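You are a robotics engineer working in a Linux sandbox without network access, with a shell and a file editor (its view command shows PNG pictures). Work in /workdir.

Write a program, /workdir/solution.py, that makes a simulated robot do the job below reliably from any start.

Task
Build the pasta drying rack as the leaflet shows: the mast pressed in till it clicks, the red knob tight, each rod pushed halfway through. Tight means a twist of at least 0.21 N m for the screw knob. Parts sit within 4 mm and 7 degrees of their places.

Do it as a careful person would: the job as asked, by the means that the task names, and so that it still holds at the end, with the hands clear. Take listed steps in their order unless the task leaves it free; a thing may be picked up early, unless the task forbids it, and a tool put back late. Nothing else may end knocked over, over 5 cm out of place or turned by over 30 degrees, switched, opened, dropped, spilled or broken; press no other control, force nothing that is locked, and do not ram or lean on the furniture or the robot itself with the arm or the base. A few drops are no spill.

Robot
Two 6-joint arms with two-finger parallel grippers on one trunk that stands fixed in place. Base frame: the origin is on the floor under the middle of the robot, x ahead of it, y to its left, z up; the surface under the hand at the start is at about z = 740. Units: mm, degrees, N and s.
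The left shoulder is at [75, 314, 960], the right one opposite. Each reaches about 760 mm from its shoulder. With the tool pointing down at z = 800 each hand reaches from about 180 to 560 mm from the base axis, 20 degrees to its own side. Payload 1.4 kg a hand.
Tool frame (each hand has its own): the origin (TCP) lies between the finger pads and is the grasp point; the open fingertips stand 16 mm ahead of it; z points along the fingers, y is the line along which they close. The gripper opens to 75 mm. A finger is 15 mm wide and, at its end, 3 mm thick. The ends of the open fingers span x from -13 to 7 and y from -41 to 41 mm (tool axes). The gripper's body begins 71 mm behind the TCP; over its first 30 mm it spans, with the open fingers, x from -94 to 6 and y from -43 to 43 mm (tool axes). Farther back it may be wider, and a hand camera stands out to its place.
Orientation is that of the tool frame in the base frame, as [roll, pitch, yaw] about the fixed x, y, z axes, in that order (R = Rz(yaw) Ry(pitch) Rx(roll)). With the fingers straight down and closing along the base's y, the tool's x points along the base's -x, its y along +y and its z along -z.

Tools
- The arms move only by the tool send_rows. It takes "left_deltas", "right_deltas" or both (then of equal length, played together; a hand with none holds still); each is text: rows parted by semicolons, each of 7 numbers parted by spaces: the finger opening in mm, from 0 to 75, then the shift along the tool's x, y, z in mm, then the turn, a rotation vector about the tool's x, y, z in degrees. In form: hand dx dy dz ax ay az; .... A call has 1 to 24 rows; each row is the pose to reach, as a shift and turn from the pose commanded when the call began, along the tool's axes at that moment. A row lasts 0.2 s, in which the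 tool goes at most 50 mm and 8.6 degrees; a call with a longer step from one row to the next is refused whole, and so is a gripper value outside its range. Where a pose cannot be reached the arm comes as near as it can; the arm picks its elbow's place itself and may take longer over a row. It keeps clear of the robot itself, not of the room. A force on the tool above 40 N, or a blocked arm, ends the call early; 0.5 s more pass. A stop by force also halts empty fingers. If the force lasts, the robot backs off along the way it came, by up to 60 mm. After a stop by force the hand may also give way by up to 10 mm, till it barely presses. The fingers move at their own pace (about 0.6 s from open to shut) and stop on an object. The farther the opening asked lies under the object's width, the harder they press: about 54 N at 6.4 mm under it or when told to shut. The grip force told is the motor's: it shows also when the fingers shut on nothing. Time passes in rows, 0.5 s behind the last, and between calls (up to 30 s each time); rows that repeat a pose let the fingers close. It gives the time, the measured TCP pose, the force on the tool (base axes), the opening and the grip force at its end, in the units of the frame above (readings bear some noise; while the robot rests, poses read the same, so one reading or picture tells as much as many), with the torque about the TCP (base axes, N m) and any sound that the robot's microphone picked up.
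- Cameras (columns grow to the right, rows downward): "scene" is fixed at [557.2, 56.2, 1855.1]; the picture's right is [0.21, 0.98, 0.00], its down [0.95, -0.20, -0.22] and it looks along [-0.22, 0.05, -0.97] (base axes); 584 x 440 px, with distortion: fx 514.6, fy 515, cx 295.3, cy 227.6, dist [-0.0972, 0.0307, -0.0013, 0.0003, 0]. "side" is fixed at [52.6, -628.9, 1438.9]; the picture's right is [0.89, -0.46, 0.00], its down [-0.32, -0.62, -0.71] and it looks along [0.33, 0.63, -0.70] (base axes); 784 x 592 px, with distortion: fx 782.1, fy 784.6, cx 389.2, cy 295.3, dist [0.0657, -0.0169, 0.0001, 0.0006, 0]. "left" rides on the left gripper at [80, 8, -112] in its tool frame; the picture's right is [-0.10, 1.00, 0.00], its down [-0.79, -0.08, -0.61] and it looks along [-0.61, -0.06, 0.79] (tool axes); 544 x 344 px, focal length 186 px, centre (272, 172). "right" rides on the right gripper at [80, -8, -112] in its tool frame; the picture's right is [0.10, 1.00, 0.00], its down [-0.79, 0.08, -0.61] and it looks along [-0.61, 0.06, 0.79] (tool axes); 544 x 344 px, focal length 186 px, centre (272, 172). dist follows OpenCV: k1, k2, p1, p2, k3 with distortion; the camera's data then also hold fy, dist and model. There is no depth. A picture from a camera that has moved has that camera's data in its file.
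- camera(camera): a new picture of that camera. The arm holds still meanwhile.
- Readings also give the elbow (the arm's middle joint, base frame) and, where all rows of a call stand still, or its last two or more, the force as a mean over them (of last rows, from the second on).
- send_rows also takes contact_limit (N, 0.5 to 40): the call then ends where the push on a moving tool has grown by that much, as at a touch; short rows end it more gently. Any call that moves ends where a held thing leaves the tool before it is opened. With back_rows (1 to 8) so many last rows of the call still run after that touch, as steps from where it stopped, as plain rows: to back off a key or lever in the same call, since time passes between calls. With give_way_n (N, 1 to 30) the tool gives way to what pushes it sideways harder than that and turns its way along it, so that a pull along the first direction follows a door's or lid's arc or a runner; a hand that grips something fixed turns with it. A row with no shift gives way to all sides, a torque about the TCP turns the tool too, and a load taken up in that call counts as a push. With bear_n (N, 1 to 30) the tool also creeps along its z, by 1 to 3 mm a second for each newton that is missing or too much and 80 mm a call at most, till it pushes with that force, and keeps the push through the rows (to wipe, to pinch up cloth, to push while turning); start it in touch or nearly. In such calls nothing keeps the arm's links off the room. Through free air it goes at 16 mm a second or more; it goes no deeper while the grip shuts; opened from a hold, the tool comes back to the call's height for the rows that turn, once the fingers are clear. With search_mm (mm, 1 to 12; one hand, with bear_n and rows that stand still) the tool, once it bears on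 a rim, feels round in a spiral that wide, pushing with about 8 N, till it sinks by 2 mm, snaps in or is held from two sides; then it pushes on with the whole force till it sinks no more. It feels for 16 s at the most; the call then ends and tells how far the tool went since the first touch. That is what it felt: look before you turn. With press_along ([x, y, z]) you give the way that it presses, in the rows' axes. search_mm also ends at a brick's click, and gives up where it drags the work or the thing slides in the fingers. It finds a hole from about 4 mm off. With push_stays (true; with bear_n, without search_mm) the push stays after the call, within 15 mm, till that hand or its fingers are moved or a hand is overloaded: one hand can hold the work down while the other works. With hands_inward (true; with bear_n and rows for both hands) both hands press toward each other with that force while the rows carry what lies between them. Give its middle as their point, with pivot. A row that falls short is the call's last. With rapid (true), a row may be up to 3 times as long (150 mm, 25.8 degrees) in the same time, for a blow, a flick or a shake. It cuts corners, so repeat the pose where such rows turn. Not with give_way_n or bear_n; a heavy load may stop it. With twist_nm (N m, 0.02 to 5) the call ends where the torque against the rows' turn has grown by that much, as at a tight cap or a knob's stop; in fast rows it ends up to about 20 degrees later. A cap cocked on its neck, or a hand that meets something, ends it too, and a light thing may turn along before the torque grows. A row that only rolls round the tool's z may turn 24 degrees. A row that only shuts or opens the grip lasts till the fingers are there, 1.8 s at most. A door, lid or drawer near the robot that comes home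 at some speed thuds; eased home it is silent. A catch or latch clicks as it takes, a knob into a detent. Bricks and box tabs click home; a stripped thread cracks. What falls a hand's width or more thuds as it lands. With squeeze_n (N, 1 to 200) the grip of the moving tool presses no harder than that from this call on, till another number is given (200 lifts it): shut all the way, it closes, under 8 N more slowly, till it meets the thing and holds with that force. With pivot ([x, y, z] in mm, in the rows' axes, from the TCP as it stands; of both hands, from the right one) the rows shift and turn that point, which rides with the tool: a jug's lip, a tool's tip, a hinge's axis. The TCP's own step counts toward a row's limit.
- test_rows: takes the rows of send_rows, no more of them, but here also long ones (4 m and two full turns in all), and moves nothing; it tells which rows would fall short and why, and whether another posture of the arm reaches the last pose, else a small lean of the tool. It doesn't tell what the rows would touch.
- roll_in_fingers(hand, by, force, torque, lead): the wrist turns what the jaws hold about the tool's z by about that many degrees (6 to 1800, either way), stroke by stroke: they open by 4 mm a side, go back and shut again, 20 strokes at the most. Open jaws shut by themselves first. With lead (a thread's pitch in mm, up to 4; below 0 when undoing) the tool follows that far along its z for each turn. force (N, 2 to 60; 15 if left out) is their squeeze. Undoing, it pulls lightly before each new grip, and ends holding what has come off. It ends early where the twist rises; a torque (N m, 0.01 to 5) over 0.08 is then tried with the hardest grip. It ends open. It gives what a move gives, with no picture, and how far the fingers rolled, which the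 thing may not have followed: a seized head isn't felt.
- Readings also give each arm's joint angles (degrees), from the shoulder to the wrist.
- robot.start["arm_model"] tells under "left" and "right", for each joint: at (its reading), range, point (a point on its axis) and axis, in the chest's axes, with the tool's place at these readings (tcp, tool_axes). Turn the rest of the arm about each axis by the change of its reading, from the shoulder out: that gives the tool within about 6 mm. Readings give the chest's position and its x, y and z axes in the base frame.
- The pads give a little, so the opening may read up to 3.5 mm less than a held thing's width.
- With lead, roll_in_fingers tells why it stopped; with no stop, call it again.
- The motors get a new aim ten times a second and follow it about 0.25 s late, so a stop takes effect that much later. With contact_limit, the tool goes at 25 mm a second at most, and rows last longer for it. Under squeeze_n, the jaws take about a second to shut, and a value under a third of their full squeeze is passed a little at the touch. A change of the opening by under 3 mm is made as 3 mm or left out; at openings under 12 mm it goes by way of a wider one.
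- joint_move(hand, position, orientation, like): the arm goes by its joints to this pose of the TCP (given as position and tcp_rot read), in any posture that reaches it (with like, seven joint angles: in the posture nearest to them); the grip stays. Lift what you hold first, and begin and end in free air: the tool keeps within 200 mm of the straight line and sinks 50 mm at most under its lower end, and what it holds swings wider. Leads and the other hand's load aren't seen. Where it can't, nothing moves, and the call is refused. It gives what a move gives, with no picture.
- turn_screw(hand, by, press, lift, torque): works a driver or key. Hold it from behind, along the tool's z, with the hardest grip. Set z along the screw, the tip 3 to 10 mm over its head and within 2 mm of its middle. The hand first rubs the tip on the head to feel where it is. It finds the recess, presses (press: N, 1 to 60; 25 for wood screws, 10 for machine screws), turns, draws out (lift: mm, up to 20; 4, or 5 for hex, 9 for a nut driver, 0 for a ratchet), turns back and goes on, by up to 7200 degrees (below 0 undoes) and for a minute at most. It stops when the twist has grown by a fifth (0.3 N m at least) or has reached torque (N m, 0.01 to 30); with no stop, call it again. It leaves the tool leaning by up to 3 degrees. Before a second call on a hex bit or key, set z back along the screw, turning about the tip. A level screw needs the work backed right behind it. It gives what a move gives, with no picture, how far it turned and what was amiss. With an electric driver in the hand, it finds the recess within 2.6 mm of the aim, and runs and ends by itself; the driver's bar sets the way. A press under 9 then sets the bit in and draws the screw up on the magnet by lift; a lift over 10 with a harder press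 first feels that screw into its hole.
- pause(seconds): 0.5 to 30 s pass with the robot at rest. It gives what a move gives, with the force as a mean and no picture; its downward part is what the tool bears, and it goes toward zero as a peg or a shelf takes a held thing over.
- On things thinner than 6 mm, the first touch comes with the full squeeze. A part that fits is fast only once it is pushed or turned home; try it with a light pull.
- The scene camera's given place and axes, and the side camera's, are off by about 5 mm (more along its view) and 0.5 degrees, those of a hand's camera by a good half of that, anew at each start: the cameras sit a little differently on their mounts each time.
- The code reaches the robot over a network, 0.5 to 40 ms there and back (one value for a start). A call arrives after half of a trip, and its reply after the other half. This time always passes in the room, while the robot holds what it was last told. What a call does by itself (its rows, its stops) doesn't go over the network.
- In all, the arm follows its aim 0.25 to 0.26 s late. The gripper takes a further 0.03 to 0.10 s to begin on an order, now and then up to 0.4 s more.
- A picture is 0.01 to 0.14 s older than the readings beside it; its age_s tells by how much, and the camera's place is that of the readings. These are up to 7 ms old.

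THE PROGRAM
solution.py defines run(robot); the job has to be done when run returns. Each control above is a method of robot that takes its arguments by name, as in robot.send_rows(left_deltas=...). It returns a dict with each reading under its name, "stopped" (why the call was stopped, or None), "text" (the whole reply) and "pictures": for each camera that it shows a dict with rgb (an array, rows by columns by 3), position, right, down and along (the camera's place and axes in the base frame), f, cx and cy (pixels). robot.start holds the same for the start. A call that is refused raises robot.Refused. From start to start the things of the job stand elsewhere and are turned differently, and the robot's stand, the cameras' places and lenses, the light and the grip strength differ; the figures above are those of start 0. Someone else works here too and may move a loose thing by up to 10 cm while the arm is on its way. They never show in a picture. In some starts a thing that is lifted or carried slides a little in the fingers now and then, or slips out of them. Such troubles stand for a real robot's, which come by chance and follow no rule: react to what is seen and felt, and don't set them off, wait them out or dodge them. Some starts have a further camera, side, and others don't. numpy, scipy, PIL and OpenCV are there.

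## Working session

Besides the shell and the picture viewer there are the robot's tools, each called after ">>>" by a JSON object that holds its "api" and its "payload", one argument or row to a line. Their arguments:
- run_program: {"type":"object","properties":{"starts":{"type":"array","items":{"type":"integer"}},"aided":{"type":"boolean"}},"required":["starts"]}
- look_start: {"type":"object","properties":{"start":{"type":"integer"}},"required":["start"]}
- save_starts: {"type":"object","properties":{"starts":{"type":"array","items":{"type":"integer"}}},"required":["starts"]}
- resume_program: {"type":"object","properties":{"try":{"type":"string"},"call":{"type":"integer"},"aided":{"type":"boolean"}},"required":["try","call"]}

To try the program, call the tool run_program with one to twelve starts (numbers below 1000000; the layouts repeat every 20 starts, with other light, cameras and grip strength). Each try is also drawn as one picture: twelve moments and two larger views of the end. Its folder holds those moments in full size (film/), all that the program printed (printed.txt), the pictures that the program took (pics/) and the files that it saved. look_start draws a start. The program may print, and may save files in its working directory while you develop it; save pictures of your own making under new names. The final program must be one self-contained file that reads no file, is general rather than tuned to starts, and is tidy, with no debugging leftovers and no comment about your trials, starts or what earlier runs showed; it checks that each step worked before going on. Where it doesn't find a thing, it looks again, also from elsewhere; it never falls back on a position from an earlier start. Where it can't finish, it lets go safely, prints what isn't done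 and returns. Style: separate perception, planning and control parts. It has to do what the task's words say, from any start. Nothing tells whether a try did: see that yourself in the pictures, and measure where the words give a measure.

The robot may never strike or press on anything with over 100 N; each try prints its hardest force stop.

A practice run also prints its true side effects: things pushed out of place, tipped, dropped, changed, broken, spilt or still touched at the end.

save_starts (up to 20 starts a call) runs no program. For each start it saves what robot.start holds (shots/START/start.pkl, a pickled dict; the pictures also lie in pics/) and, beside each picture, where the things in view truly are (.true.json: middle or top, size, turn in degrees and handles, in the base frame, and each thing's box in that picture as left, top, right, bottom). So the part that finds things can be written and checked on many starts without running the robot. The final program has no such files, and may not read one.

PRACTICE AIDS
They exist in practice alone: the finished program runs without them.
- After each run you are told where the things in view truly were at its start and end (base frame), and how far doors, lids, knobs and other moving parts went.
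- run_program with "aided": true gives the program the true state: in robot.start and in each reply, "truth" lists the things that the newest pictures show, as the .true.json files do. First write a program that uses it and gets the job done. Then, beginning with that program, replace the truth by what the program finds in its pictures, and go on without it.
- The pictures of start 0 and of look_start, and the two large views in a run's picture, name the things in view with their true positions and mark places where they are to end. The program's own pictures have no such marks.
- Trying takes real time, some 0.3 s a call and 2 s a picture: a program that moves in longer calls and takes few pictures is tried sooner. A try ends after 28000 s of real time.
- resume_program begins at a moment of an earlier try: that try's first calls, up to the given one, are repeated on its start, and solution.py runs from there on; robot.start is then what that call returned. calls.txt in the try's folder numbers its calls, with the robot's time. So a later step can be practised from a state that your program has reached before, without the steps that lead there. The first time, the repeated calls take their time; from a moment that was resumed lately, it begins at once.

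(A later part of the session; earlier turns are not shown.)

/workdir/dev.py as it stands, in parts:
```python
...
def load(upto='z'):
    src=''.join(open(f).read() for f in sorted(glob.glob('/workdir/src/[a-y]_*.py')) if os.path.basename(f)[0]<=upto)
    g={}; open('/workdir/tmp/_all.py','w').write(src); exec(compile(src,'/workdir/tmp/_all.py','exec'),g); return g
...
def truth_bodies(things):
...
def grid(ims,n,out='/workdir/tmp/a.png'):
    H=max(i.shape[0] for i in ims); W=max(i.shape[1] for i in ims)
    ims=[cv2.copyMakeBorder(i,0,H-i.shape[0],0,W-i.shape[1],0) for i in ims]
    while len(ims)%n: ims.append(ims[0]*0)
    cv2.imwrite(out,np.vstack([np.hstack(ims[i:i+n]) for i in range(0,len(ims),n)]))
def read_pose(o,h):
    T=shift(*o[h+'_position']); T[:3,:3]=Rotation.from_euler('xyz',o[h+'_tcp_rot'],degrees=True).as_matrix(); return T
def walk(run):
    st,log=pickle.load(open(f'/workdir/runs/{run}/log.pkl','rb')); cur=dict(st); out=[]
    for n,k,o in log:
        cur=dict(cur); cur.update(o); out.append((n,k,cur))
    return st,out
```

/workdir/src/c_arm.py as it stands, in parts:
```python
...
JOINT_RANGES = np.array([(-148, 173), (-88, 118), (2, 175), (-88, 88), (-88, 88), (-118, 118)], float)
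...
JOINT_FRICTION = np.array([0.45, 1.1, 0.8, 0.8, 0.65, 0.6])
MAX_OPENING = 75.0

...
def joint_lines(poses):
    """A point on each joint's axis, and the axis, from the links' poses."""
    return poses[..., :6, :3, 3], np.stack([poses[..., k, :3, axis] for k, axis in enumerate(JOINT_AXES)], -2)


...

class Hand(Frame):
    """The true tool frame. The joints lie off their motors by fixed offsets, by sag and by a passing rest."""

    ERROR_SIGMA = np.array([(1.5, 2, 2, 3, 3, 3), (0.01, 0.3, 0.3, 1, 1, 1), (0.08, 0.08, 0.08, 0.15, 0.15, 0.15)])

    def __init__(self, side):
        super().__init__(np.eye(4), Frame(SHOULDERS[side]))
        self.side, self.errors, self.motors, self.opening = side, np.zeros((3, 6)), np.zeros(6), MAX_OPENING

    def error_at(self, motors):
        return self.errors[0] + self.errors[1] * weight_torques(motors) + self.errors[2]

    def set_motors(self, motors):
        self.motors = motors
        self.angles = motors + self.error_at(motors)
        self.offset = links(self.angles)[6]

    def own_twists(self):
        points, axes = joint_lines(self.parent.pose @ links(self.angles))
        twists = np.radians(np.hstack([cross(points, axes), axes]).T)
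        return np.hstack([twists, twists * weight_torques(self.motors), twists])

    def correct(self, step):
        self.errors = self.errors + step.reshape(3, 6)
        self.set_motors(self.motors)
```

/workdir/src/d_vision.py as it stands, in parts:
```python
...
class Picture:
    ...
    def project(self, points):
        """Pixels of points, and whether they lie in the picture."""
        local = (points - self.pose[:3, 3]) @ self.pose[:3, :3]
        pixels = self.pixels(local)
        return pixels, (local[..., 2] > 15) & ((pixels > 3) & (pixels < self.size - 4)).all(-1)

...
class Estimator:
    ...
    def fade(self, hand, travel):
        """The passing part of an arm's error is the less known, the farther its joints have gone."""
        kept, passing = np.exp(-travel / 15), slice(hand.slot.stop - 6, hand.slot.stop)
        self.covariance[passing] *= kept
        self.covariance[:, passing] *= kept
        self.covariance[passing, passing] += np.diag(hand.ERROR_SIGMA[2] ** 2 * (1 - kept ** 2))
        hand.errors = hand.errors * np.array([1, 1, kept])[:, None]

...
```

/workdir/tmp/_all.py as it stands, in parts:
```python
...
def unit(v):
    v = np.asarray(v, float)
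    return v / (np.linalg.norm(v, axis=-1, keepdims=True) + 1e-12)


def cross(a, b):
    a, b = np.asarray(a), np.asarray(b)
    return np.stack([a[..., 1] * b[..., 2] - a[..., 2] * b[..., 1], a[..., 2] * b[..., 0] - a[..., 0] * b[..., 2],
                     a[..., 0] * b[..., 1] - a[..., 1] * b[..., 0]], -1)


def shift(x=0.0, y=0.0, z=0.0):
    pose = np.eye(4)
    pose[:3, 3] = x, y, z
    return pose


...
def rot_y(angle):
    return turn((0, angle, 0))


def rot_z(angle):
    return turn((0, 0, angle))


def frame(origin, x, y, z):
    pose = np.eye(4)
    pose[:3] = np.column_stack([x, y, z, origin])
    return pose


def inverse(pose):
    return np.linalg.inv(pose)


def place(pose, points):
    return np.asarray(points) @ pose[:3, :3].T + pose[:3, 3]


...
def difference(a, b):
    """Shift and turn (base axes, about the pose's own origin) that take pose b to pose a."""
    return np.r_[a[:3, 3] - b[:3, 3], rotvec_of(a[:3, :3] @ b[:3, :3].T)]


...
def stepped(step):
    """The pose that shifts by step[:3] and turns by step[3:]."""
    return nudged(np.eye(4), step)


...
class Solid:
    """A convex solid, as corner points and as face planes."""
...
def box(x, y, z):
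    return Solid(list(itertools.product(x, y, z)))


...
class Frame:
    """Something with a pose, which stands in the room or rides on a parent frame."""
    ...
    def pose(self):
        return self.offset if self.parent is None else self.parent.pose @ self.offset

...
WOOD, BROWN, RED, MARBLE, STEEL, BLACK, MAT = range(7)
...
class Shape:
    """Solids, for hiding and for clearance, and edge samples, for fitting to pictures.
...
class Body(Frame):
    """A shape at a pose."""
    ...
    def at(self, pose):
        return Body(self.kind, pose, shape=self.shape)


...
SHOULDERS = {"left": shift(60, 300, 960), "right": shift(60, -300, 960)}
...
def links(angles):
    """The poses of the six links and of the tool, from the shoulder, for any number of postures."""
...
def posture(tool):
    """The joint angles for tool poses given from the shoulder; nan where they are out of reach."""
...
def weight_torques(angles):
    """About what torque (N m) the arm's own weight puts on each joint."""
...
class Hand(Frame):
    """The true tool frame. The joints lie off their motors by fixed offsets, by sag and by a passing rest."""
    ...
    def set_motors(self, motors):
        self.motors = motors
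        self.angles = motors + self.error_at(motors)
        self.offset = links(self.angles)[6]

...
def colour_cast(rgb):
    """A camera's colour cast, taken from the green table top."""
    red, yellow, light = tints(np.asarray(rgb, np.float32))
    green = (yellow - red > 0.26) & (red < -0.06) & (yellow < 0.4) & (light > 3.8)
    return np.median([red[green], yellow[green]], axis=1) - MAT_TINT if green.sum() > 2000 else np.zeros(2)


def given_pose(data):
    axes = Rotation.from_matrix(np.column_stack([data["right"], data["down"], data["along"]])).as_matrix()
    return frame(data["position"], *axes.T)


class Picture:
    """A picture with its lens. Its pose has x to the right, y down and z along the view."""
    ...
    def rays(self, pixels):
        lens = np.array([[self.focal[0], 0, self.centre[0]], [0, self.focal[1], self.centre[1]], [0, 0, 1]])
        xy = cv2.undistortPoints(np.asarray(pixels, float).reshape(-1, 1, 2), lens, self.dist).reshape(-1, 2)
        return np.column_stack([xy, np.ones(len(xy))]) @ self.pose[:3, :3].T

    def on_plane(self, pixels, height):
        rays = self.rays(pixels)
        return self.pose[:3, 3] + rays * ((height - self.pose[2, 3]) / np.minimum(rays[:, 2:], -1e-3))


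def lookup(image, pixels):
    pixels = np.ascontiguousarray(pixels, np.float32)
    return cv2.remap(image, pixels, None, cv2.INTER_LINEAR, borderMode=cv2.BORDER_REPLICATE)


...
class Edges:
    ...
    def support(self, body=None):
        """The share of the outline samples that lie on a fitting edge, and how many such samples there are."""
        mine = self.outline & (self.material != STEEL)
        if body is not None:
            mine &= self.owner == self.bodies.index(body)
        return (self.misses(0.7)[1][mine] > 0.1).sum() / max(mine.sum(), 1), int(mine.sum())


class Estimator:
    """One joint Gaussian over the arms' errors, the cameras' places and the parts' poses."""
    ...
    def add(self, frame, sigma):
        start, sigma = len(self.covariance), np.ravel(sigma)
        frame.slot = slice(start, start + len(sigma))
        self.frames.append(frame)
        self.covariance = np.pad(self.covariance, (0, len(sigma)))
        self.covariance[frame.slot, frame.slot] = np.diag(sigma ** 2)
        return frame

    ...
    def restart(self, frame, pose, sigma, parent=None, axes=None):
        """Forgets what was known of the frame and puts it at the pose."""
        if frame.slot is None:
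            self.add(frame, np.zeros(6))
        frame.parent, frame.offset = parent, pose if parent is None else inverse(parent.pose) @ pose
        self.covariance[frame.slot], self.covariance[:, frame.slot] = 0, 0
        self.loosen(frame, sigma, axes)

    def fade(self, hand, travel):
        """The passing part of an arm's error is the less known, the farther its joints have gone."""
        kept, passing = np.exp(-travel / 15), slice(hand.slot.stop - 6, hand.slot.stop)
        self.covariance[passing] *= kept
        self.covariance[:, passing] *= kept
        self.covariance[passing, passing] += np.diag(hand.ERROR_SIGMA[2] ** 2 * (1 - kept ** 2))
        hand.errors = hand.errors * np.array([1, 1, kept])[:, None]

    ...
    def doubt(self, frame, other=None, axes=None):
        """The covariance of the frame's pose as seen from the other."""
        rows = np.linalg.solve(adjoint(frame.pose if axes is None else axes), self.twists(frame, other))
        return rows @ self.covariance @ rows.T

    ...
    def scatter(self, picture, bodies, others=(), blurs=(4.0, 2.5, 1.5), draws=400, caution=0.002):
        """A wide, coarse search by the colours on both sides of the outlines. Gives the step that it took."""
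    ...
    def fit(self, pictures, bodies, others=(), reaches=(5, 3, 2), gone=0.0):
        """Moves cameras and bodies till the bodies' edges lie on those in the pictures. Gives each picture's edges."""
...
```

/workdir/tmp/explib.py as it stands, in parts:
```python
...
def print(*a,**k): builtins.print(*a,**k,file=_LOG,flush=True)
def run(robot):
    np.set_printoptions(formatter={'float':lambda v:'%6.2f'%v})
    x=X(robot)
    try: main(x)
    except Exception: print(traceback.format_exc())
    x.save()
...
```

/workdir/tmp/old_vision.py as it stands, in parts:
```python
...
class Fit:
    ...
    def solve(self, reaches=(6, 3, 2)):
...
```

```bash
cd /workdir; cat > tmp/k3.py <<'EOF'
from dev import *
from scipy.optimize import least_squares
Hand.ERROR_SIGMA=np.array([(1.5, 2, 2, 3, 3, 3), (0.01, 0.3, 0.3, 1, 1, 1), (.2,.2,.2,.3,.3,.3)])
def collect(run):
    s=int(run.split('start')[1])%20
    st,log=walk(run); E=Estimator()
    B=truth_bodies(json.load(open(f'shots/{s}/pics/000_scene.true.json'))['things'])
    for b in B: E.restart(b,b.pose,[1,1,.1,.1,.1,.5],axes=shift(*b.middle))
    h='left'; hd=Hand(h); cast=colour_cast(st['pictures'][h]['rgb'])
    def mot(o,h): return posture(inverse(SHOULDERS[h])@read_pose(o,h))
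    g=Shape(BLACK); g.solids=[box((-94,6),(-75,75),(-140,-60))]+[Solid([(7,s*37,16),(-8,s*37,16),(7,s*41,16),(-8,s*41,16),(6,s*37,-71),(-75,s*37,-71),(6,s*70,-71),(-75,s*70,-71)]) for s in(1,-1)]
    E.add(hd.parent,[4,4,4,.5,.5,.3]); E.add(hd,Hand.ERROR_SIGMA); hd.set_motors(mot(st,h))
    C=E.add(Frame(inverse(read_pose(st,h))@given_pose(st['pictures'][h]),hd),[2,2,2,.3,.3,.3]); last=np.zeros(6); D=[]
    for n,k,o in [('camera',{'camera':h},st)]+log:
        q=mot(o,h); d=np.abs(q-hd.motors).max()
        if d>0.05: E.fade(hd,1000)
        last=np.where(np.abs(q-hd.motors)>.3,np.sign(q-hd.motors),last); hd.set_motors(q)
        if n!='camera' or k['camera']!=h: continue
        p=Picture(C,o['pictures'][h],cast); p.screens=[Body('hand',np.eye(4),hd,g)]
        sd=np.sqrt(np.diag(E.doubt(hd)))
        gone=E.scatter(p,B,B,blurs=(7,4,2.5,1.5),caution=0.001) if sd[3:].max()>0.7 else 0
        e=E.fit([p],B,B,gone=gone)[0]; D.append([q,last.copy(),p,C.pose,e.support()])
    B=[b.at(b.pose) for b in B]; out=[]
    for q,last,p,T,sup in D:
        if sup[0]<.9 or sup[1]<250: continue
        E=Estimator(); c=E.add(Frame(T),[20,20,20,5,5,5]); p.camera=c; p.screens=[Body('hand',T@inverse(C.offset),None,g)]; E.fit([p],B,B); out.append((q,last,c.pose,E.covariance))
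    return out,inverse(read_pose(st,h))@given_pose(st['pictures'][h])
if not os.path.exists('tmp/k3.pkl'): pickle.dump([collect(r) for r in ('006_start0','006_start8','003_start0')],open('tmp/k3.pkl','wb'))
for D,M in pickle.load(open('tmp/k3.pkl','rb')):
  Q=np.array([d[0] for d in D]); L=np.array([d[1] for d in D]); tau=weight_torques(Q); W=[np.linalg.inv(np.linalg.cholesky(d[3]+np.diag([.15]*3+[.05]*3)**2)) for d in D]
  for terms,t0 in (('',1),('h',.02),('h',.05),('h',.1),('h',.2),('hs',.05),('hl',.05),('hc',.05),('hslc',.05)):
    S=np.clip(-L+tau/t0,-1,1)
    sig=np.r_[[1.5,2,2,3,3,3],[.01,.3,.3,1,1,1],[3]*3,[.4]*3,[6,6,6,1,1,1],[.3 if 'h' in terms else 1e-4]*6,[1 if 's' in terms else 1e-4]*6,[1.5 if 'l' in terms else 1e-4]*9,[.3 if 'c' in terms else 1e-4]*12]
    def res(x,raw=False):
        ph=np.radians(Q)
        A=Q+x[:6]+x[6:12]*tau+x[24:30]*S+x[30:36]*(ph-ph.mean(0))+x[45:51]*np.sin(ph*2)+x[51:57]*np.cos(ph*2)
        Ls=links(A); T=Ls[:,6].copy()
        for i,k in enumerate((1,2,3)): T[:,:3,3]+=Ls[:,k,:3,:3]@x[36+3*i:39+3*i]
        T=SHOULDERS['left']@stepped(x[18:24])@T@M@stepped(x[12:18])
        r=np.array([difference(inverse(t)@d[2],np.eye(4)) for t,d in zip(T,D)])
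        return r if raw else np.r_[np.concatenate([w@e for w,e in zip(W,r)]),x/sig]
    o=least_squares(res,np.zeros(57),x_scale=sig); print(len(D),terms,t0,'cost %.0f'%(2*o.cost),res(o.x,True).std(0),'play',o.x[24:30],'sag',o.x[6:12], 'scale',o.x[30:36] if 's' in terms else '')
  print(o.x[:6],o.x[12:24],o.x[36:45])
EOF
./py tmp/k3.py
```

```text
30  1 cost 1488 [0.85 1.03 0.81 0.19 0.27 0.15] play [ 0.  0. -0.  0.  0.  0.] sag [ 0.    0.03 -0.01  0.55  1.55  0.  ] scale 
30 h 0.02 cost 644 [0.61 0.94 0.77 0.18 0.13 0.09] play [ 0.17  0.02 -0.01  0.07  0.19  0.13] sag [-0.    0.01  0.08  0.35  0.34  0.  ] scale 
30 h 0.05 cost 605 [0.6  0.95 0.76 0.18 0.13 0.08] play [ 0.17  0.02 -0.01  0.08  0.22  0.13] sag [-0.    0.01  0.08  0.34  0.25  0.  ] scale 
30 h 0.1 cost 560 [0.6  0.94 0.77 0.18 0.12 0.08] play [ 0.16  0.02 -0.01  0.09  0.22  0.14] sag [0.   0.02 0.07 0.33 0.28 0.  ] scale 
30 h 0.2 cost 546 [0.61 0.95 0.78 0.17 0.11 0.08] play [ 0.16  0.02 -0.01  0.08  0.19  0.14] sag [-0.    0.02  0.06  0.35  0.59 -0.  ] scale 
30 hs 0.05 cost 532 [0.57 0.78 0.73 0.15 0.13 0.08] play [ 0.17  0.02 -0.03  0.09  0.21  0.14] sag [-0.    0.01  0.2   0.11  0.45  0.  ] scale [ 0.07  0.33  0.18 -0.17  0.06  0.11]
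30 hl 0.05 cost 555 [0.56 0.78 0.75 0.16 0.12 0.08] play [ 0.17  0.01 -0.01  0.09  0.22  0.13] sag [-0.    0.03  0.1   0.2   0.35  0.  ] scale 
30 hc 0.05 cost 527 [0.6  0.77 0.74 0.15 0.12 0.08] play [ 0.17  0.02 -0.04  0.08  0.22  0.15] sag [-0.   -0.06  0.26  0.09  0.54 -0.  ] scale 
30 hslc 0.05 cost 499 [0.58 0.74 0.71 0.14 0.12 0.07] play [ 0.17  0.02 -0.03  0.1   0.21  0.15] sag [ 0.   -0.03  0.28 -0.03  0.54  0.  ] scale [ 0.27  0.35  0.36 -0.03 -0.09 -0.01]
[ 0.83  0.67 -1.47  2.86  3.54 -0.14] [-1.9   1.66 -0.38 -0.14  0.11  0.17  9.33  2.82 -2.45  0.2  -0.91  0.37] [ 0.26 -0.04  0.02 -0.46 -0.04  0.39 -0.37 -0.04 -0.67]
28  1 cost 554 [0.64 0.66 0.36 0.11 0.16 0.09] play [0. 0. 0. 0. 0. 0.] sag [-0.    0.03 -0.09  0.42  1.21  0.  ] scale 
28 h 0.02 cost 188 [0.48 0.66 0.34 0.12 0.08 0.03] play [0.15 0.01 0.   0.05 0.09 0.04] sag [ 0.    0.02 -0.02  0.3   0.63 -0.  ] scale 
28 h 0.05 cost 190 [0.49 0.66 0.35 0.12 0.08 0.03] play [0.14 0.01 0.   0.05 0.08 0.04] sag [-0.    0.02 -0.03  0.29  0.7  -0.  ] scale 
28 h 0.1 cost 189 [0.49 0.66 0.34 0.12 0.08 0.03] play [0.14 0.01 0.   0.07 0.06 0.05] sag [ 0.    0.02 -0.03  0.27  0.8   0.  ] scale 
28 h 0.2 cost 193 [0.5  0.64 0.33 0.11 0.08 0.03] play [0.14 0.01 0.   0.05 0.05 0.04] sag [-0.    0.02 -0.03  0.3   0.9   0.  ] scale 
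28 hs 0.05 cost 179 [0.47 0.62 0.34 0.12 0.08 0.03] play [ 0.14 -0.    0.01  0.04  0.08  0.05] sag [ 0.    0.1  -0.09  0.4   1.19 -0.  ] scale [-0.02 -0.53  0.11  0.15  0.23  0.08]
28 hl 0.05 cost 180 [0.51 0.61 0.31 0.12 0.08 0.03] play [0.14 0.01 0.   0.07 0.08 0.04] sag [-0.    0.02 -0.01  0.23  0.73  0.  ] scale 
28 hc 0.05 cost 175 [0.47 0.61 0.33 0.12 0.07 0.03] play [ 0.14  0.01 -0.    0.04  0.09  0.05] sag [ 0.   -0.01  0.04  0.34  1.03  0.  ] scale 
28 hslc 0.05 cost 165 [0.47 0.6  0.31 0.11 0.07 0.03] play [0.14 0.   0.   0.04 0.08 0.05] sag [-0.    0.06 -0.01  0.41  1.13 -0.  ] scale [ 0.08 -0.4   0.22  0.49  0.19  0.26]
[-0.19  0.04  0.12 -1.58 -0.67 -0.05] [ 1.21  0.04  2.83 -0.11 -0.09 -0.13 -5.99  0.75  0.69 -0.02 -0.72 -0.09] [-0.01 -0.16 -0.46  0.07 -0.16  0.17 -0.05 -0.16 -0.22]
12  1 cost 600 [0.9  0.73 0.56 0.17 0.15 0.16] play [ 0.  0.  0.  0. -0.  0.] sag [-0.    0.05 -0.21  0.86  2.53 -0.  ] scale 
12 h 0.02 cost 377 [0.63 0.65 0.48 0.13 0.1  0.13] play [0.15 0.01 0.   0.08 0.07 0.11] sag [ 0.    0.05 -0.16  0.69  1.72 -0.  ] scale 
12 h 0.05 cost 375 [0.63 0.66 0.47 0.13 0.1  0.13] play [0.15 0.01 0.   0.09 0.07 0.11] sag [ 0.    0.05 -0.16  0.7   1.68  0.  ] scale 
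12 h 0.1 cost 375 [0.63 0.66 0.46 0.13 0.1  0.13] play [0.15 0.01 0.   0.09 0.07 0.11] sag [ 0.    0.05 -0.17  0.71  1.65 -0.  ] scale 
12 h 0.2 cost 375 [0.63 0.66 0.46 0.13 0.1  0.13] play [0.15 0.01 0.   0.09 0.07 0.11] sag [ 0.    0.05 -0.17  0.72  1.63  0.  ] scale 
12 hs 0.05 cost 331 [0.59 0.58 0.52 0.12 0.09 0.11] play [ 0.15 -0.04  0.01  0.08  0.05  0.12] sag [ 0.    0.3  -0.24  0.43 -0.08 -0.  ] scale [ 0.06 -1.63  0.11 -0.38 -1.32  0.01]
12 hl 0.05 cost 335 [0.6  0.71 0.32 0.13 0.09 0.12] play [0.15 0.   0.   0.09 0.07 0.11] sag [ 0.    0.06 -0.11  0.63  1.81  0.  ] scale 
12 hc 0.05 cost 296 [0.54 0.64 0.46 0.12 0.09 0.09] play [ 0.15 -0.02 -0.02  0.08  0.07  0.16] sag [ 0.    0.1   0.14  0.17  0.36 -0.  ] scale 
12 hslc 0.05 cost 231 [0.52 0.49 0.31 0.1  0.08 0.07] play [ 0.15 -0.05 -0.02  0.11  0.07  0.15] sag [-0.    0.28  0.15  0.08 -0.25 -0.  ] scale [-0.07 -1.54  0.71 -0.68 -0.91  0.21]
[ 0.84 -2.25 -0.85  3.89  3.33 -0.33] [-1.92  0.15  1.14 -0.22 -0.13 -0.01 10.69  2.43 -0.57  0.21 -0.82  0.37] [-0.17  0.02 -1.59 -0.85  0.02  2.06  0.9   0.02 -0.32]
```

```bash
cd /workdir; python3 - <<'EOF'
s=open('/workdir/src/c_arm.py').read()
s=s[:s.index('class Hand(Frame):')]+'''class Hand(Frame):
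    """The true tool frame. A joint lies off its motor by a fixed offset, by sag, by play and by a passing rest."""

    USUAL_ERRORS = np.array([(0, 0, 0, 0, 0, 0), (0, 0.03, 0.05, 0.35, 0.5, 0), (0.15, 0, 0, 0.08, 0.12, 0.1), (0,) * 6])
    ERROR_SIGMA = np.array([(1.5, 2, 2, 3, 3, 3), (0.01, 0.1, 0.15, 0.3, 0.4, 0.01), (0.05, 0.01, 0.01, 0.05, 0.07, 0.06),
                            (0.06, 0.09, 0.09, 0.13, 0.12, 0.1)])

    def __init__(self, side):
        super().__init__(np.eye(4), Frame(SHOULDERS[side]))
        self.side, self.errors, self.trail, self.opening = side, self.USUAL_ERRORS, np.zeros(6), MAX_OPENING
        self.set_motors(np.zeros(6))

    def _causes(self, motors):
        torques = weight_torques(motors)
        return np.stack([np.ones_like(torques), torques, np.clip(self.trail + 10 * torques, -1, 1), np.ones_like(torques)], -2)

    def set_motors(self, motors):
        self.motors, self.causes = motors, self._causes(motors)
        self.correct(np.zeros(self.errors.size))

    def correct(self, step):
        self.errors = self.errors + step.reshape(self.errors.shape)
        self.angles = self.motors + (self.errors * self.causes).sum(0)
        self.offset = links(self.angles)[6]

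    def jacobian(self, angles, point):
        """How a point on the tool shifts (mm) and how the tool turns (degrees) for a degree of each joint."""
        points, axes = joint_lines(self.parent.pose @ links(angles))
        return np.hstack([cross(np.radians(axes), point - points), axes]).T

    def own_twists(self):
        twists = self.jacobian(self.angles, np.zeros(3))
        twists[3:] = np.radians(twists[3:])
        return np.hstack([twists * cause for cause in self.causes])

    def motors_for(self, angles):
        return angles - (self.errors * self._causes(angles - self.errors[0])).sum(-2)

    def angles_for(self, poses):
        return posture(inverse(self.parent.pose) @ poses)

    def pose_at(self, angles):
        return self.parent.pose @ links(angles)[..., 6, :, :]

    def leeway(self, angles):
        """How many degrees the tightest joint has left; far below 0 for what is out of reach."""
        motors = angles - self.errors[0]
        spare = np.minimum(motors - JOINT_RANGES[:, 0], JOINT_RANGES[:, 1] - motors)
        spare[..., 2] = np.minimum(spare[..., 2], (motors[..., 2] - STRAIGHT_ELBOW) / 2)
        return np.nan_to_num(spare.min(-1), nan=-99.0)


def chain(start, end, count):
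    """A row of balls (x, y, z, radius)."""
    return np.linspace(start, end, count)


def finger_balls(side, opening):
    """Balls along the rims of a finger, which is a wedge that flares toward the tool's -x."""
    rims = np.vstack([chain((3.2, 2, 13.2, 2.8), (-5.5, 2, 13.2, 2.8), 3),
                      chain((3, 2.2, 8, 3), (2, 4.5, -16, 5), 5), chain((1, 8, -27, 8), (-3, 15, -54, 15), 3),
                      chain((-10, 2.2, 9, 3), (-32, 4.5, -18, 5), 7), chain((-42, 8, -32, 8), (-62, 15, -54, 13), 3),
                      [(-6, 3, -2, 4), (-14, 5, -18, 7), (-20, 11, -38, 13), (-32, 15, -56, 15),
                       (-78, 8, -58, 10), (-78, 22, -58, 10), (-89, 8, -60, 8), (-89, 22, -60, 8)]])
    return rims * (1, side, 1, 1) + (0, side * opening / 2, 0, 0)


def tool_balls(side, opening):
    """The first FINGER_BALLS of them are the fingers."""
    lens = 8 if side == "left" else -8
    plate = [(x, y, -80, 13) for x in (-83, -63, -44, -24, -4) for y in (-36, -18, 0, 18, 36)]
    racks = [(x, y * (opening / 2 + 20), -72, 14) for x in (-72, -44, -16, -4) for y in (1, -1)]
    return np.vstack([finger_balls(1, opening), finger_balls(-1, opening), plate, racks, [(-82, 0, -106, 19)],
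                      chain((-44, 0, -108, 32), (-44, 0, -178, 33), 4), chain((-5, lens, -121, 8), (70, lens, -121, 8), 6),
                      [(87, lens, -121, 17)]])


FINGER_BALLS = 2 * len(finger_balls(1, 0))
LINK_BALLS = {1: chain((0, 0, 40, 46), (0, 0, 264, 48), 6),
              2: np.vstack([[(-25, 0, 20, 46)], chain((-60, 0, 55, 40), (-60, 0, 245, 42), 6)]),
              3: np.array([(-45, 0, 74, 36), (-68, 0, 74, 36), (-30, 0, 30, 38)], float)}


def arm_balls(hand, angles, opening, load=()):
    """The balls of the tool, then of its load, then of the links: middles for each posture, and radii."""
    poses = hand.parent.pose @ links(angles)
    groups = [(6, np.vstack([tool_balls(hand.side, opening), np.reshape(load, (-1, 4))])), *LINK_BALLS.items()]
    middles = [balls[:, :3] @ np.swapaxes(poses[..., k, :3, :3], -1, -2) + poses[..., k, None, :3, 3] for k, balls in groups]
    return np.concatenate(middles, -2), np.concatenate([balls[:, 3] for _, balls in groups])
'''
s=s.replace("MAX_OPENING = 75.0","MAX_OPENING, STRAIGHT_ELBOW = 75.0, -8.0")
open('/workdir/src/c_arm.py','w').write(s)
s=open('/workdir/src/d_vision.py').read()
s=s.replace("hand.ERROR_SIGMA[2] ** 2","hand.ERROR_SIGMA[-1] ** 2").replace("np.array([1, 1, kept])","np.array([1, 1, 1, kept])")
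open('/workdir/src/d_vision.py','w').write(s)
EOF
cat > tmp/k4.py <<'EOF'
from dev import *
def drawbox(im,p,x,y,z,sc,col=(0,255,255)):
    c=np.array(list(itertools.product(x,y,z)),float)
    for i in range(8):
        for j in range(i):
            if (c[i]!=c[j]).sum()==1:
                u,ok=p.project(np.linspace(c[i],c[j],30)); cv2.polylines(im,[np.round((u[ok]+.5)*sc).astype(np.int32)],False,col,1)
ims=[]
for s,c in ((0,'scene'),(0,'side'),(3,'scene'),(2,'scene')):
    st=pickle.load(open(f'shots/{s}/start.pkl','rb')); p=Picture(Frame(given_pose(st['pictures'][c])),st['pictures'][c]); sc=800/p.size[0]
    im=cv2.resize((255*(p.rgb/255)**0.6).astype(np.uint8)[:,:,::-1],None,fx=sc,fy=sc,interpolation=cv2.INTER_CUBIC)
    drawbox(im,p,(-100,150),(-400,400),(860,893),sc)
    for h in ('left','right'):
        hd=Hand(h); hd.set_motors(posture(inverse(SHOULDERS[h])@read_pose(st,h))); m,r=arm_balls(hd,hd.angles,75)
        u,ok=p.project(m); d=(m-p.pose[:3,3])@p.pose[:3,2]
        mask=np.zeros(im.shape[:2],np.uint8)
        for a,b in zip(u,r/d*p.focal[0]): cv2.circle(mask,tuple(np.round((a+.5)*sc).astype(int)),int(b*sc),255,-1)
        cv2.drawContours(im,cv2.findContours(mask,cv2.RETR_LIST,1)[0],-1,(0,0,255),1)
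    ims.append(im)
grid(ims,2)
EOF
./py tmp/k4.py
```

```text
(no output)
```

View /workdir/tmp/a.png

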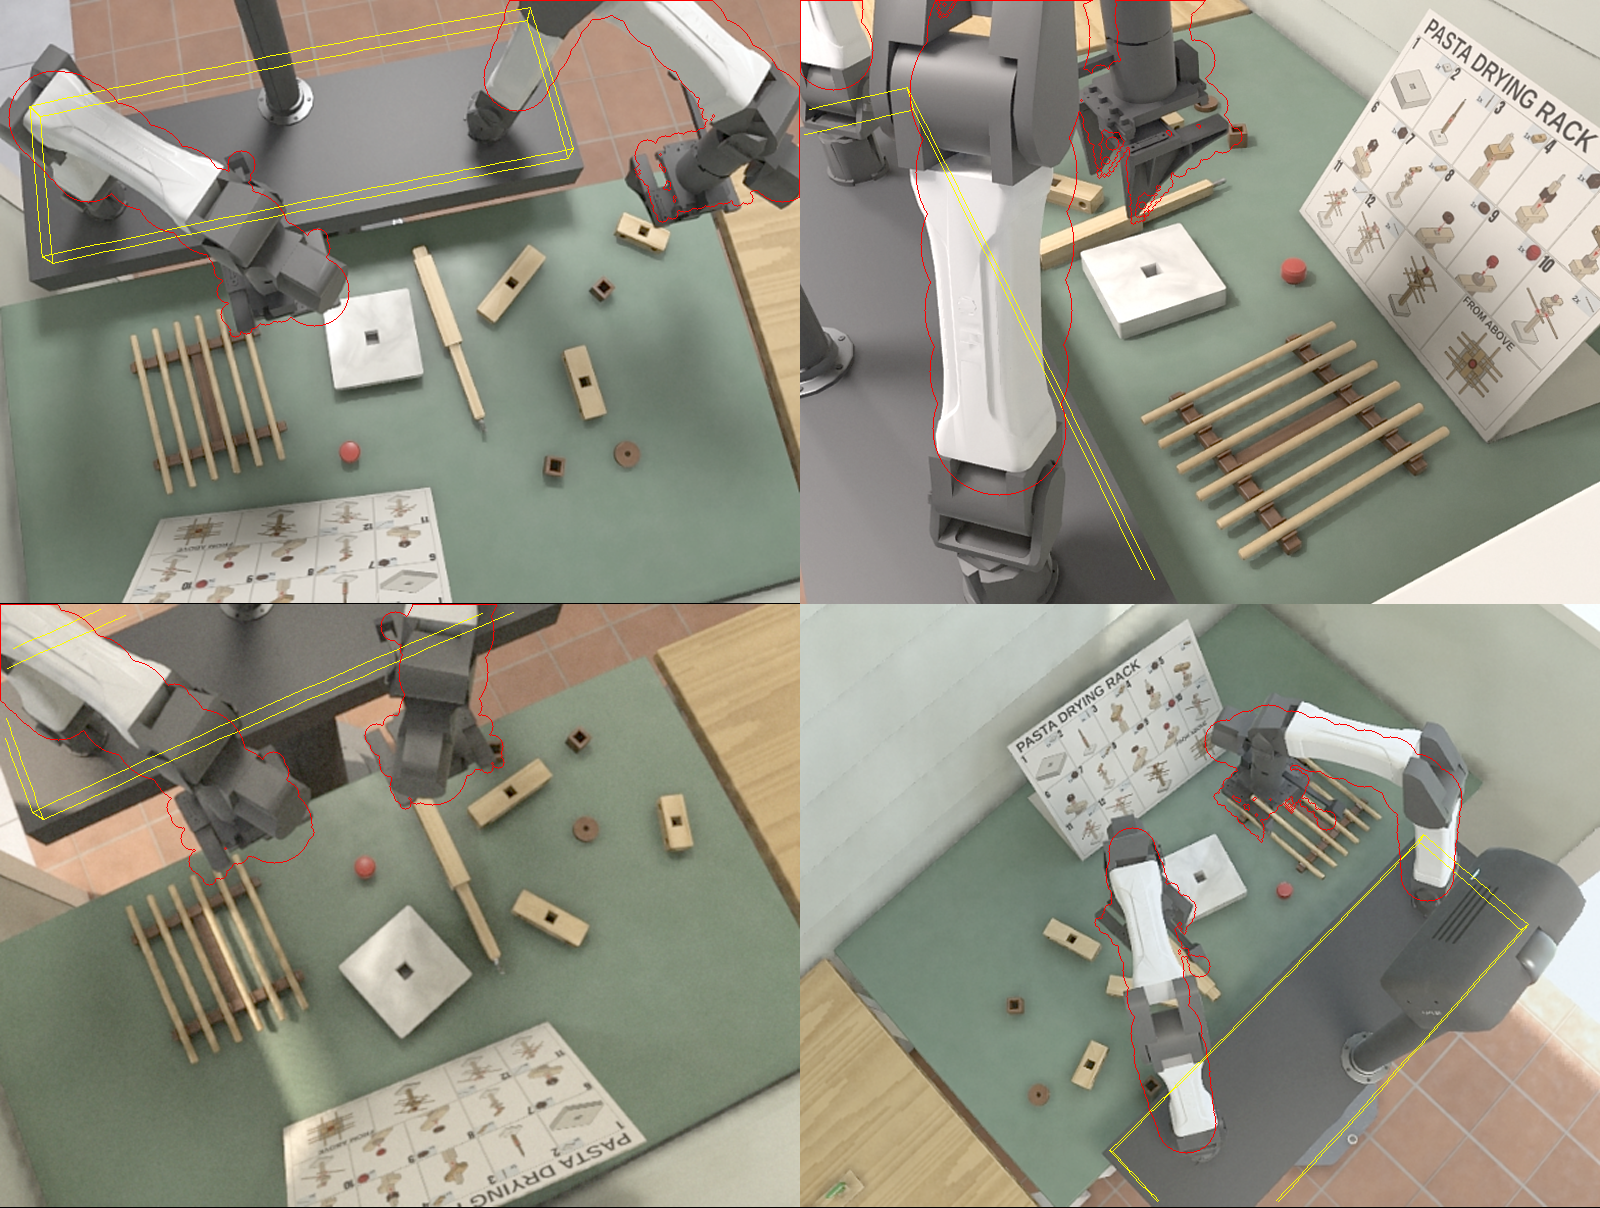

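```bash
cd /workdir; cat > tmp/k5.py <<'EOF'
from dev import *
def P(s,c):
    st=pickle.load(open(f'shots/{s}/start.pkl','rb')); return Picture(Frame(given_pose(st['pictures'][c])),st['pictures'][c])
def tri(obs):
    A=np.zeros((3,3)); b=np.zeros(3)
    for s,c,u in obs:
        p=P(s,c); d=unit(p.rays(np.array(u)*p.size[0]/800-.5)[0]); M=np.eye(3)-np.outer(d,d); A+=M; b+=M@p.pose[:3,3]
    return np.linalg.solve(A,b)
print('front left',tri([(0,'scene',(582,168)),(2,'scene',(303,548))]))
print('pole',tri([(0,'scene',(286,103)),(2,'scene',(566,455))]))
for s,u in ((0,(30,281)),(0,(582,168)),(0,(538,36)),(3,(30,231)),(2,(303,548))):
    p=P(s,'scene'); print(s,p.on_plane(np.array(u)*p.size[0]/800-.5,893))
ims=[]
for s in (4,7,13,10):
    st=pickle.load(open(f'shots/{s}/start.pkl','rb')); p=P(s,'side'); sc=800/p.size[0]; print(p.pose[:3,3])
    im=cv2.resize((255*(p.rgb/255)**0.6).astype(np.uint8)[:,:,::-1],None,fx=sc,fy=sc,interpolation=cv2.INTER_CUBIC)
    for h in ('left','right'):
        hd=Hand(h); hd.set_motors(posture(inverse(SHOULDERS[h])@read_pose(st,h))); m,r=arm_balls(hd,hd.angles,75)
        u,ok=p.project(m); d=(m-p.pose[:3,3])@p.pose[:3,2]
        mask=np.zeros(im.shape[:2],np.uint8)
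        for a,b in zip(u,r/d*p.focal[0]): cv2.circle(mask,tuple(np.round((a+.5)*sc).astype(int)),int(b*sc),255,-1)
        cv2.drawContours(im,cv2.findContours(mask,cv2.RETR_LIST,1)[0],-1,(0,0,255),1)
    ims.append(im)
grid(ims,2)
EOF
./py tmp/k5.py
```

```text
front left [162.86 417.75 845.45]
pole [-49.52 -16.41 836.85]
0 [[ 184.1 -420.7  893. ]]
0 [[183.52 405.04 893.  ]]
0 [[-46.8  398.78 893.  ]]
3 [[ 180.32 -413.18  893.  ]]
2 [[155.69 409.23 893.  ]]
[ 705.  -652.5 1527.4]
[ 694.9  599.6 1601.6]
[ 687.   501.9 1702.3]
[ 139.3 -615.8 1498.9]
```

View /workdir/tmp/a.png

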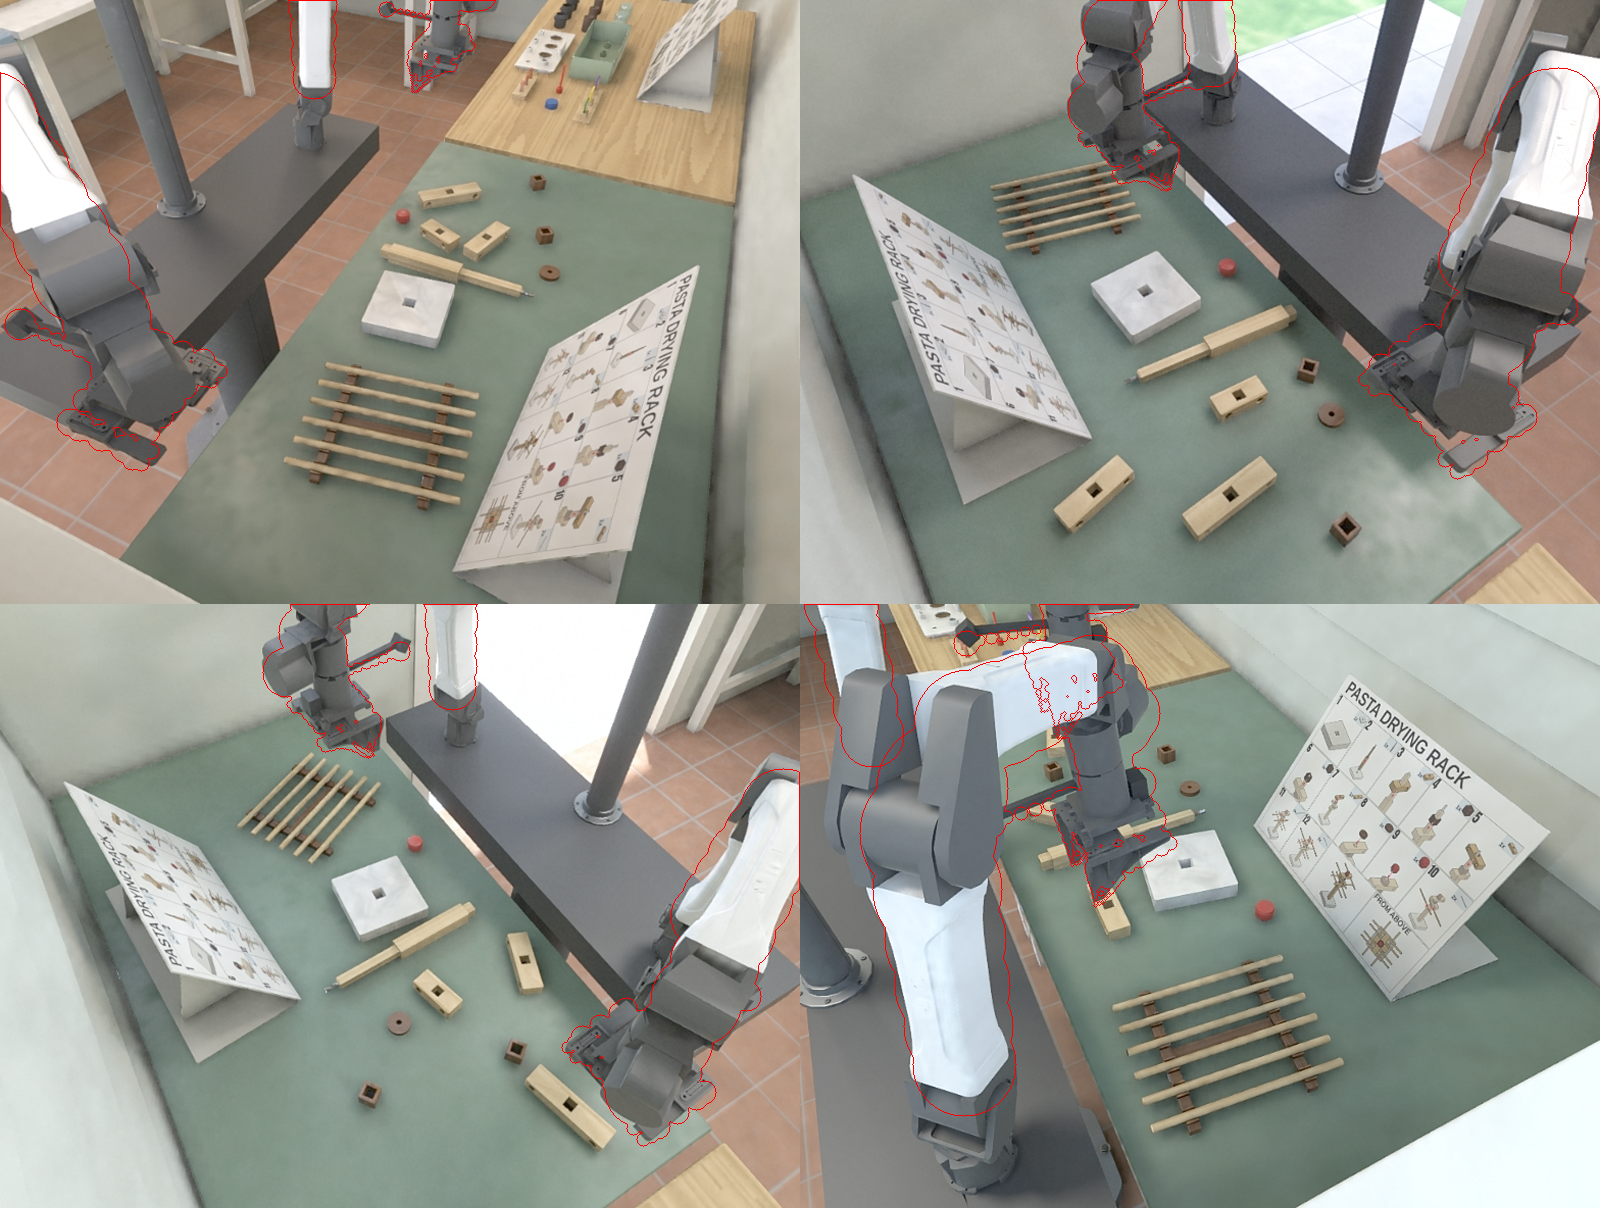

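```bash
cd /workdir; cat > tmp/k6.py <<'EOF'
from dev import *
from scipy.optimize import least_squares
def P(s,c):
    st=pickle.load(open(f'shots/{s}/start.pkl','rb')); return Picture(Frame(given_pose(st['pictures'][c])),st['pictures'][c])
for s,c,px,back in ((10,'side',[(455,221),(595,396),(750,228),(545,72)],(697,356)),(7,'side',[(291,437),(None),(135,390),(52,174)],(165,502)),(13,'side',[(300,395),None,(170,368),(65,178)],(197,457)),(2,'scene',[(283,255),None,(388,15),(206,142)],None),(4,'side',[None,(453,570),(633,550),(699,265)],None)):
    p=P(s,c); k=[i for i,u in enumerate(px) if u]; u=np.array([px[i] for i in k])*p.size[0]/800-.5
    def res(x):
        T=shift(x[0],x[1],740)@rot_z(x[2])@rot_y(x[3]); C=np.array([(0,x[4]/2,0),(0,-x[4]/2,0),(0,-x[4]/2,x[5]),(0,x[4]/2,x[5])])
        if s in(7,13): C=C[[0,1,3,2]]
        return (p.project(place(T,C[k]))[0]-u).ravel()
    o=least_squares(res,[650,0,0,30,400,280]); print(s,o.x,o.fun, back and place(inverse(shift(o.x[0],o.x[1],740)@rot_z(o.x[2])),p.on_plane(np.array(back)*p.size[0]/800,740)))
# rest, rectified
st,log=walk('003_start0'); T=json.load(open('shots/0/pics/000_scene.true.json'))['things']; r=[t for t in T if t['name']=='rod rest'][0]; print(r)
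ims=[]
for s,c in ((0,'side'),(10,'side'),(4,'side')):
    p=P(s,c); r=[t for t in json.load(open(f'shots/{s}/pics/000_scene.true.json'))['things'] if t['name']=='rod rest'][0]
    U,V=np.meshgrid(np.arange(-140,140,.5),np.arange(-160,160,.5)); Q=np.stack([U,V,U*0+3],-1)
    im=lookup((255*(p.rgb/255)**0.6).astype(np.uint8)[:,:,::-1].copy(),p.project(place(shift(*r['centre'])@rot_z(r['yaw']),Q))[0])
    for a in range(0,640,40): cv2.line(im,(a,0),(a,12),(0,0,255)); cv2.line(im,(0,a),(12,a),(0,0,255))
    ims.append(im)
grid(ims,3)
EOF
./py tmp/k6.py
```

```text
10 [634.63 -71.33  -1.93  29.58 424.68 297.59] [-0.92  0.55  0.75 -0.36 -0.63  0.55  0.82 -0.82] [[ 180.52 -217.78    0.  ]]
7 [570.25 -86.89  -2.67  30.73 433.05 298.3 ] [-0.  0.  0.  0.  0.  0.] [[190.85 219.38   0.  ]]
13 [ 596.06 -206.83    3.37   31.16  424.    299.52] [-0. -0. -0. -0. -0. -0.] [[190.46 214.93   0.  ]]
2 [ 609.56 -163.4    -4.38   40.78  444.47  281.5 ] [ 0.  0.  0.  0.  0. -0.] None
4 [ 666.47 -158.12   -2.88   31.23  424.04  300.05] [ 0.  0. -0. -0.  0.  0.] None
{'name': 'rod rest', 'centre': [373.0, -218.0, 749.0], 'size': [216.0, 176.0, 18.0], 'yaw': -85.0, 'tilt': 0, 'foot_top_z': [740.0, 758.0], 'box': [95, 238, 210, 345]}
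```

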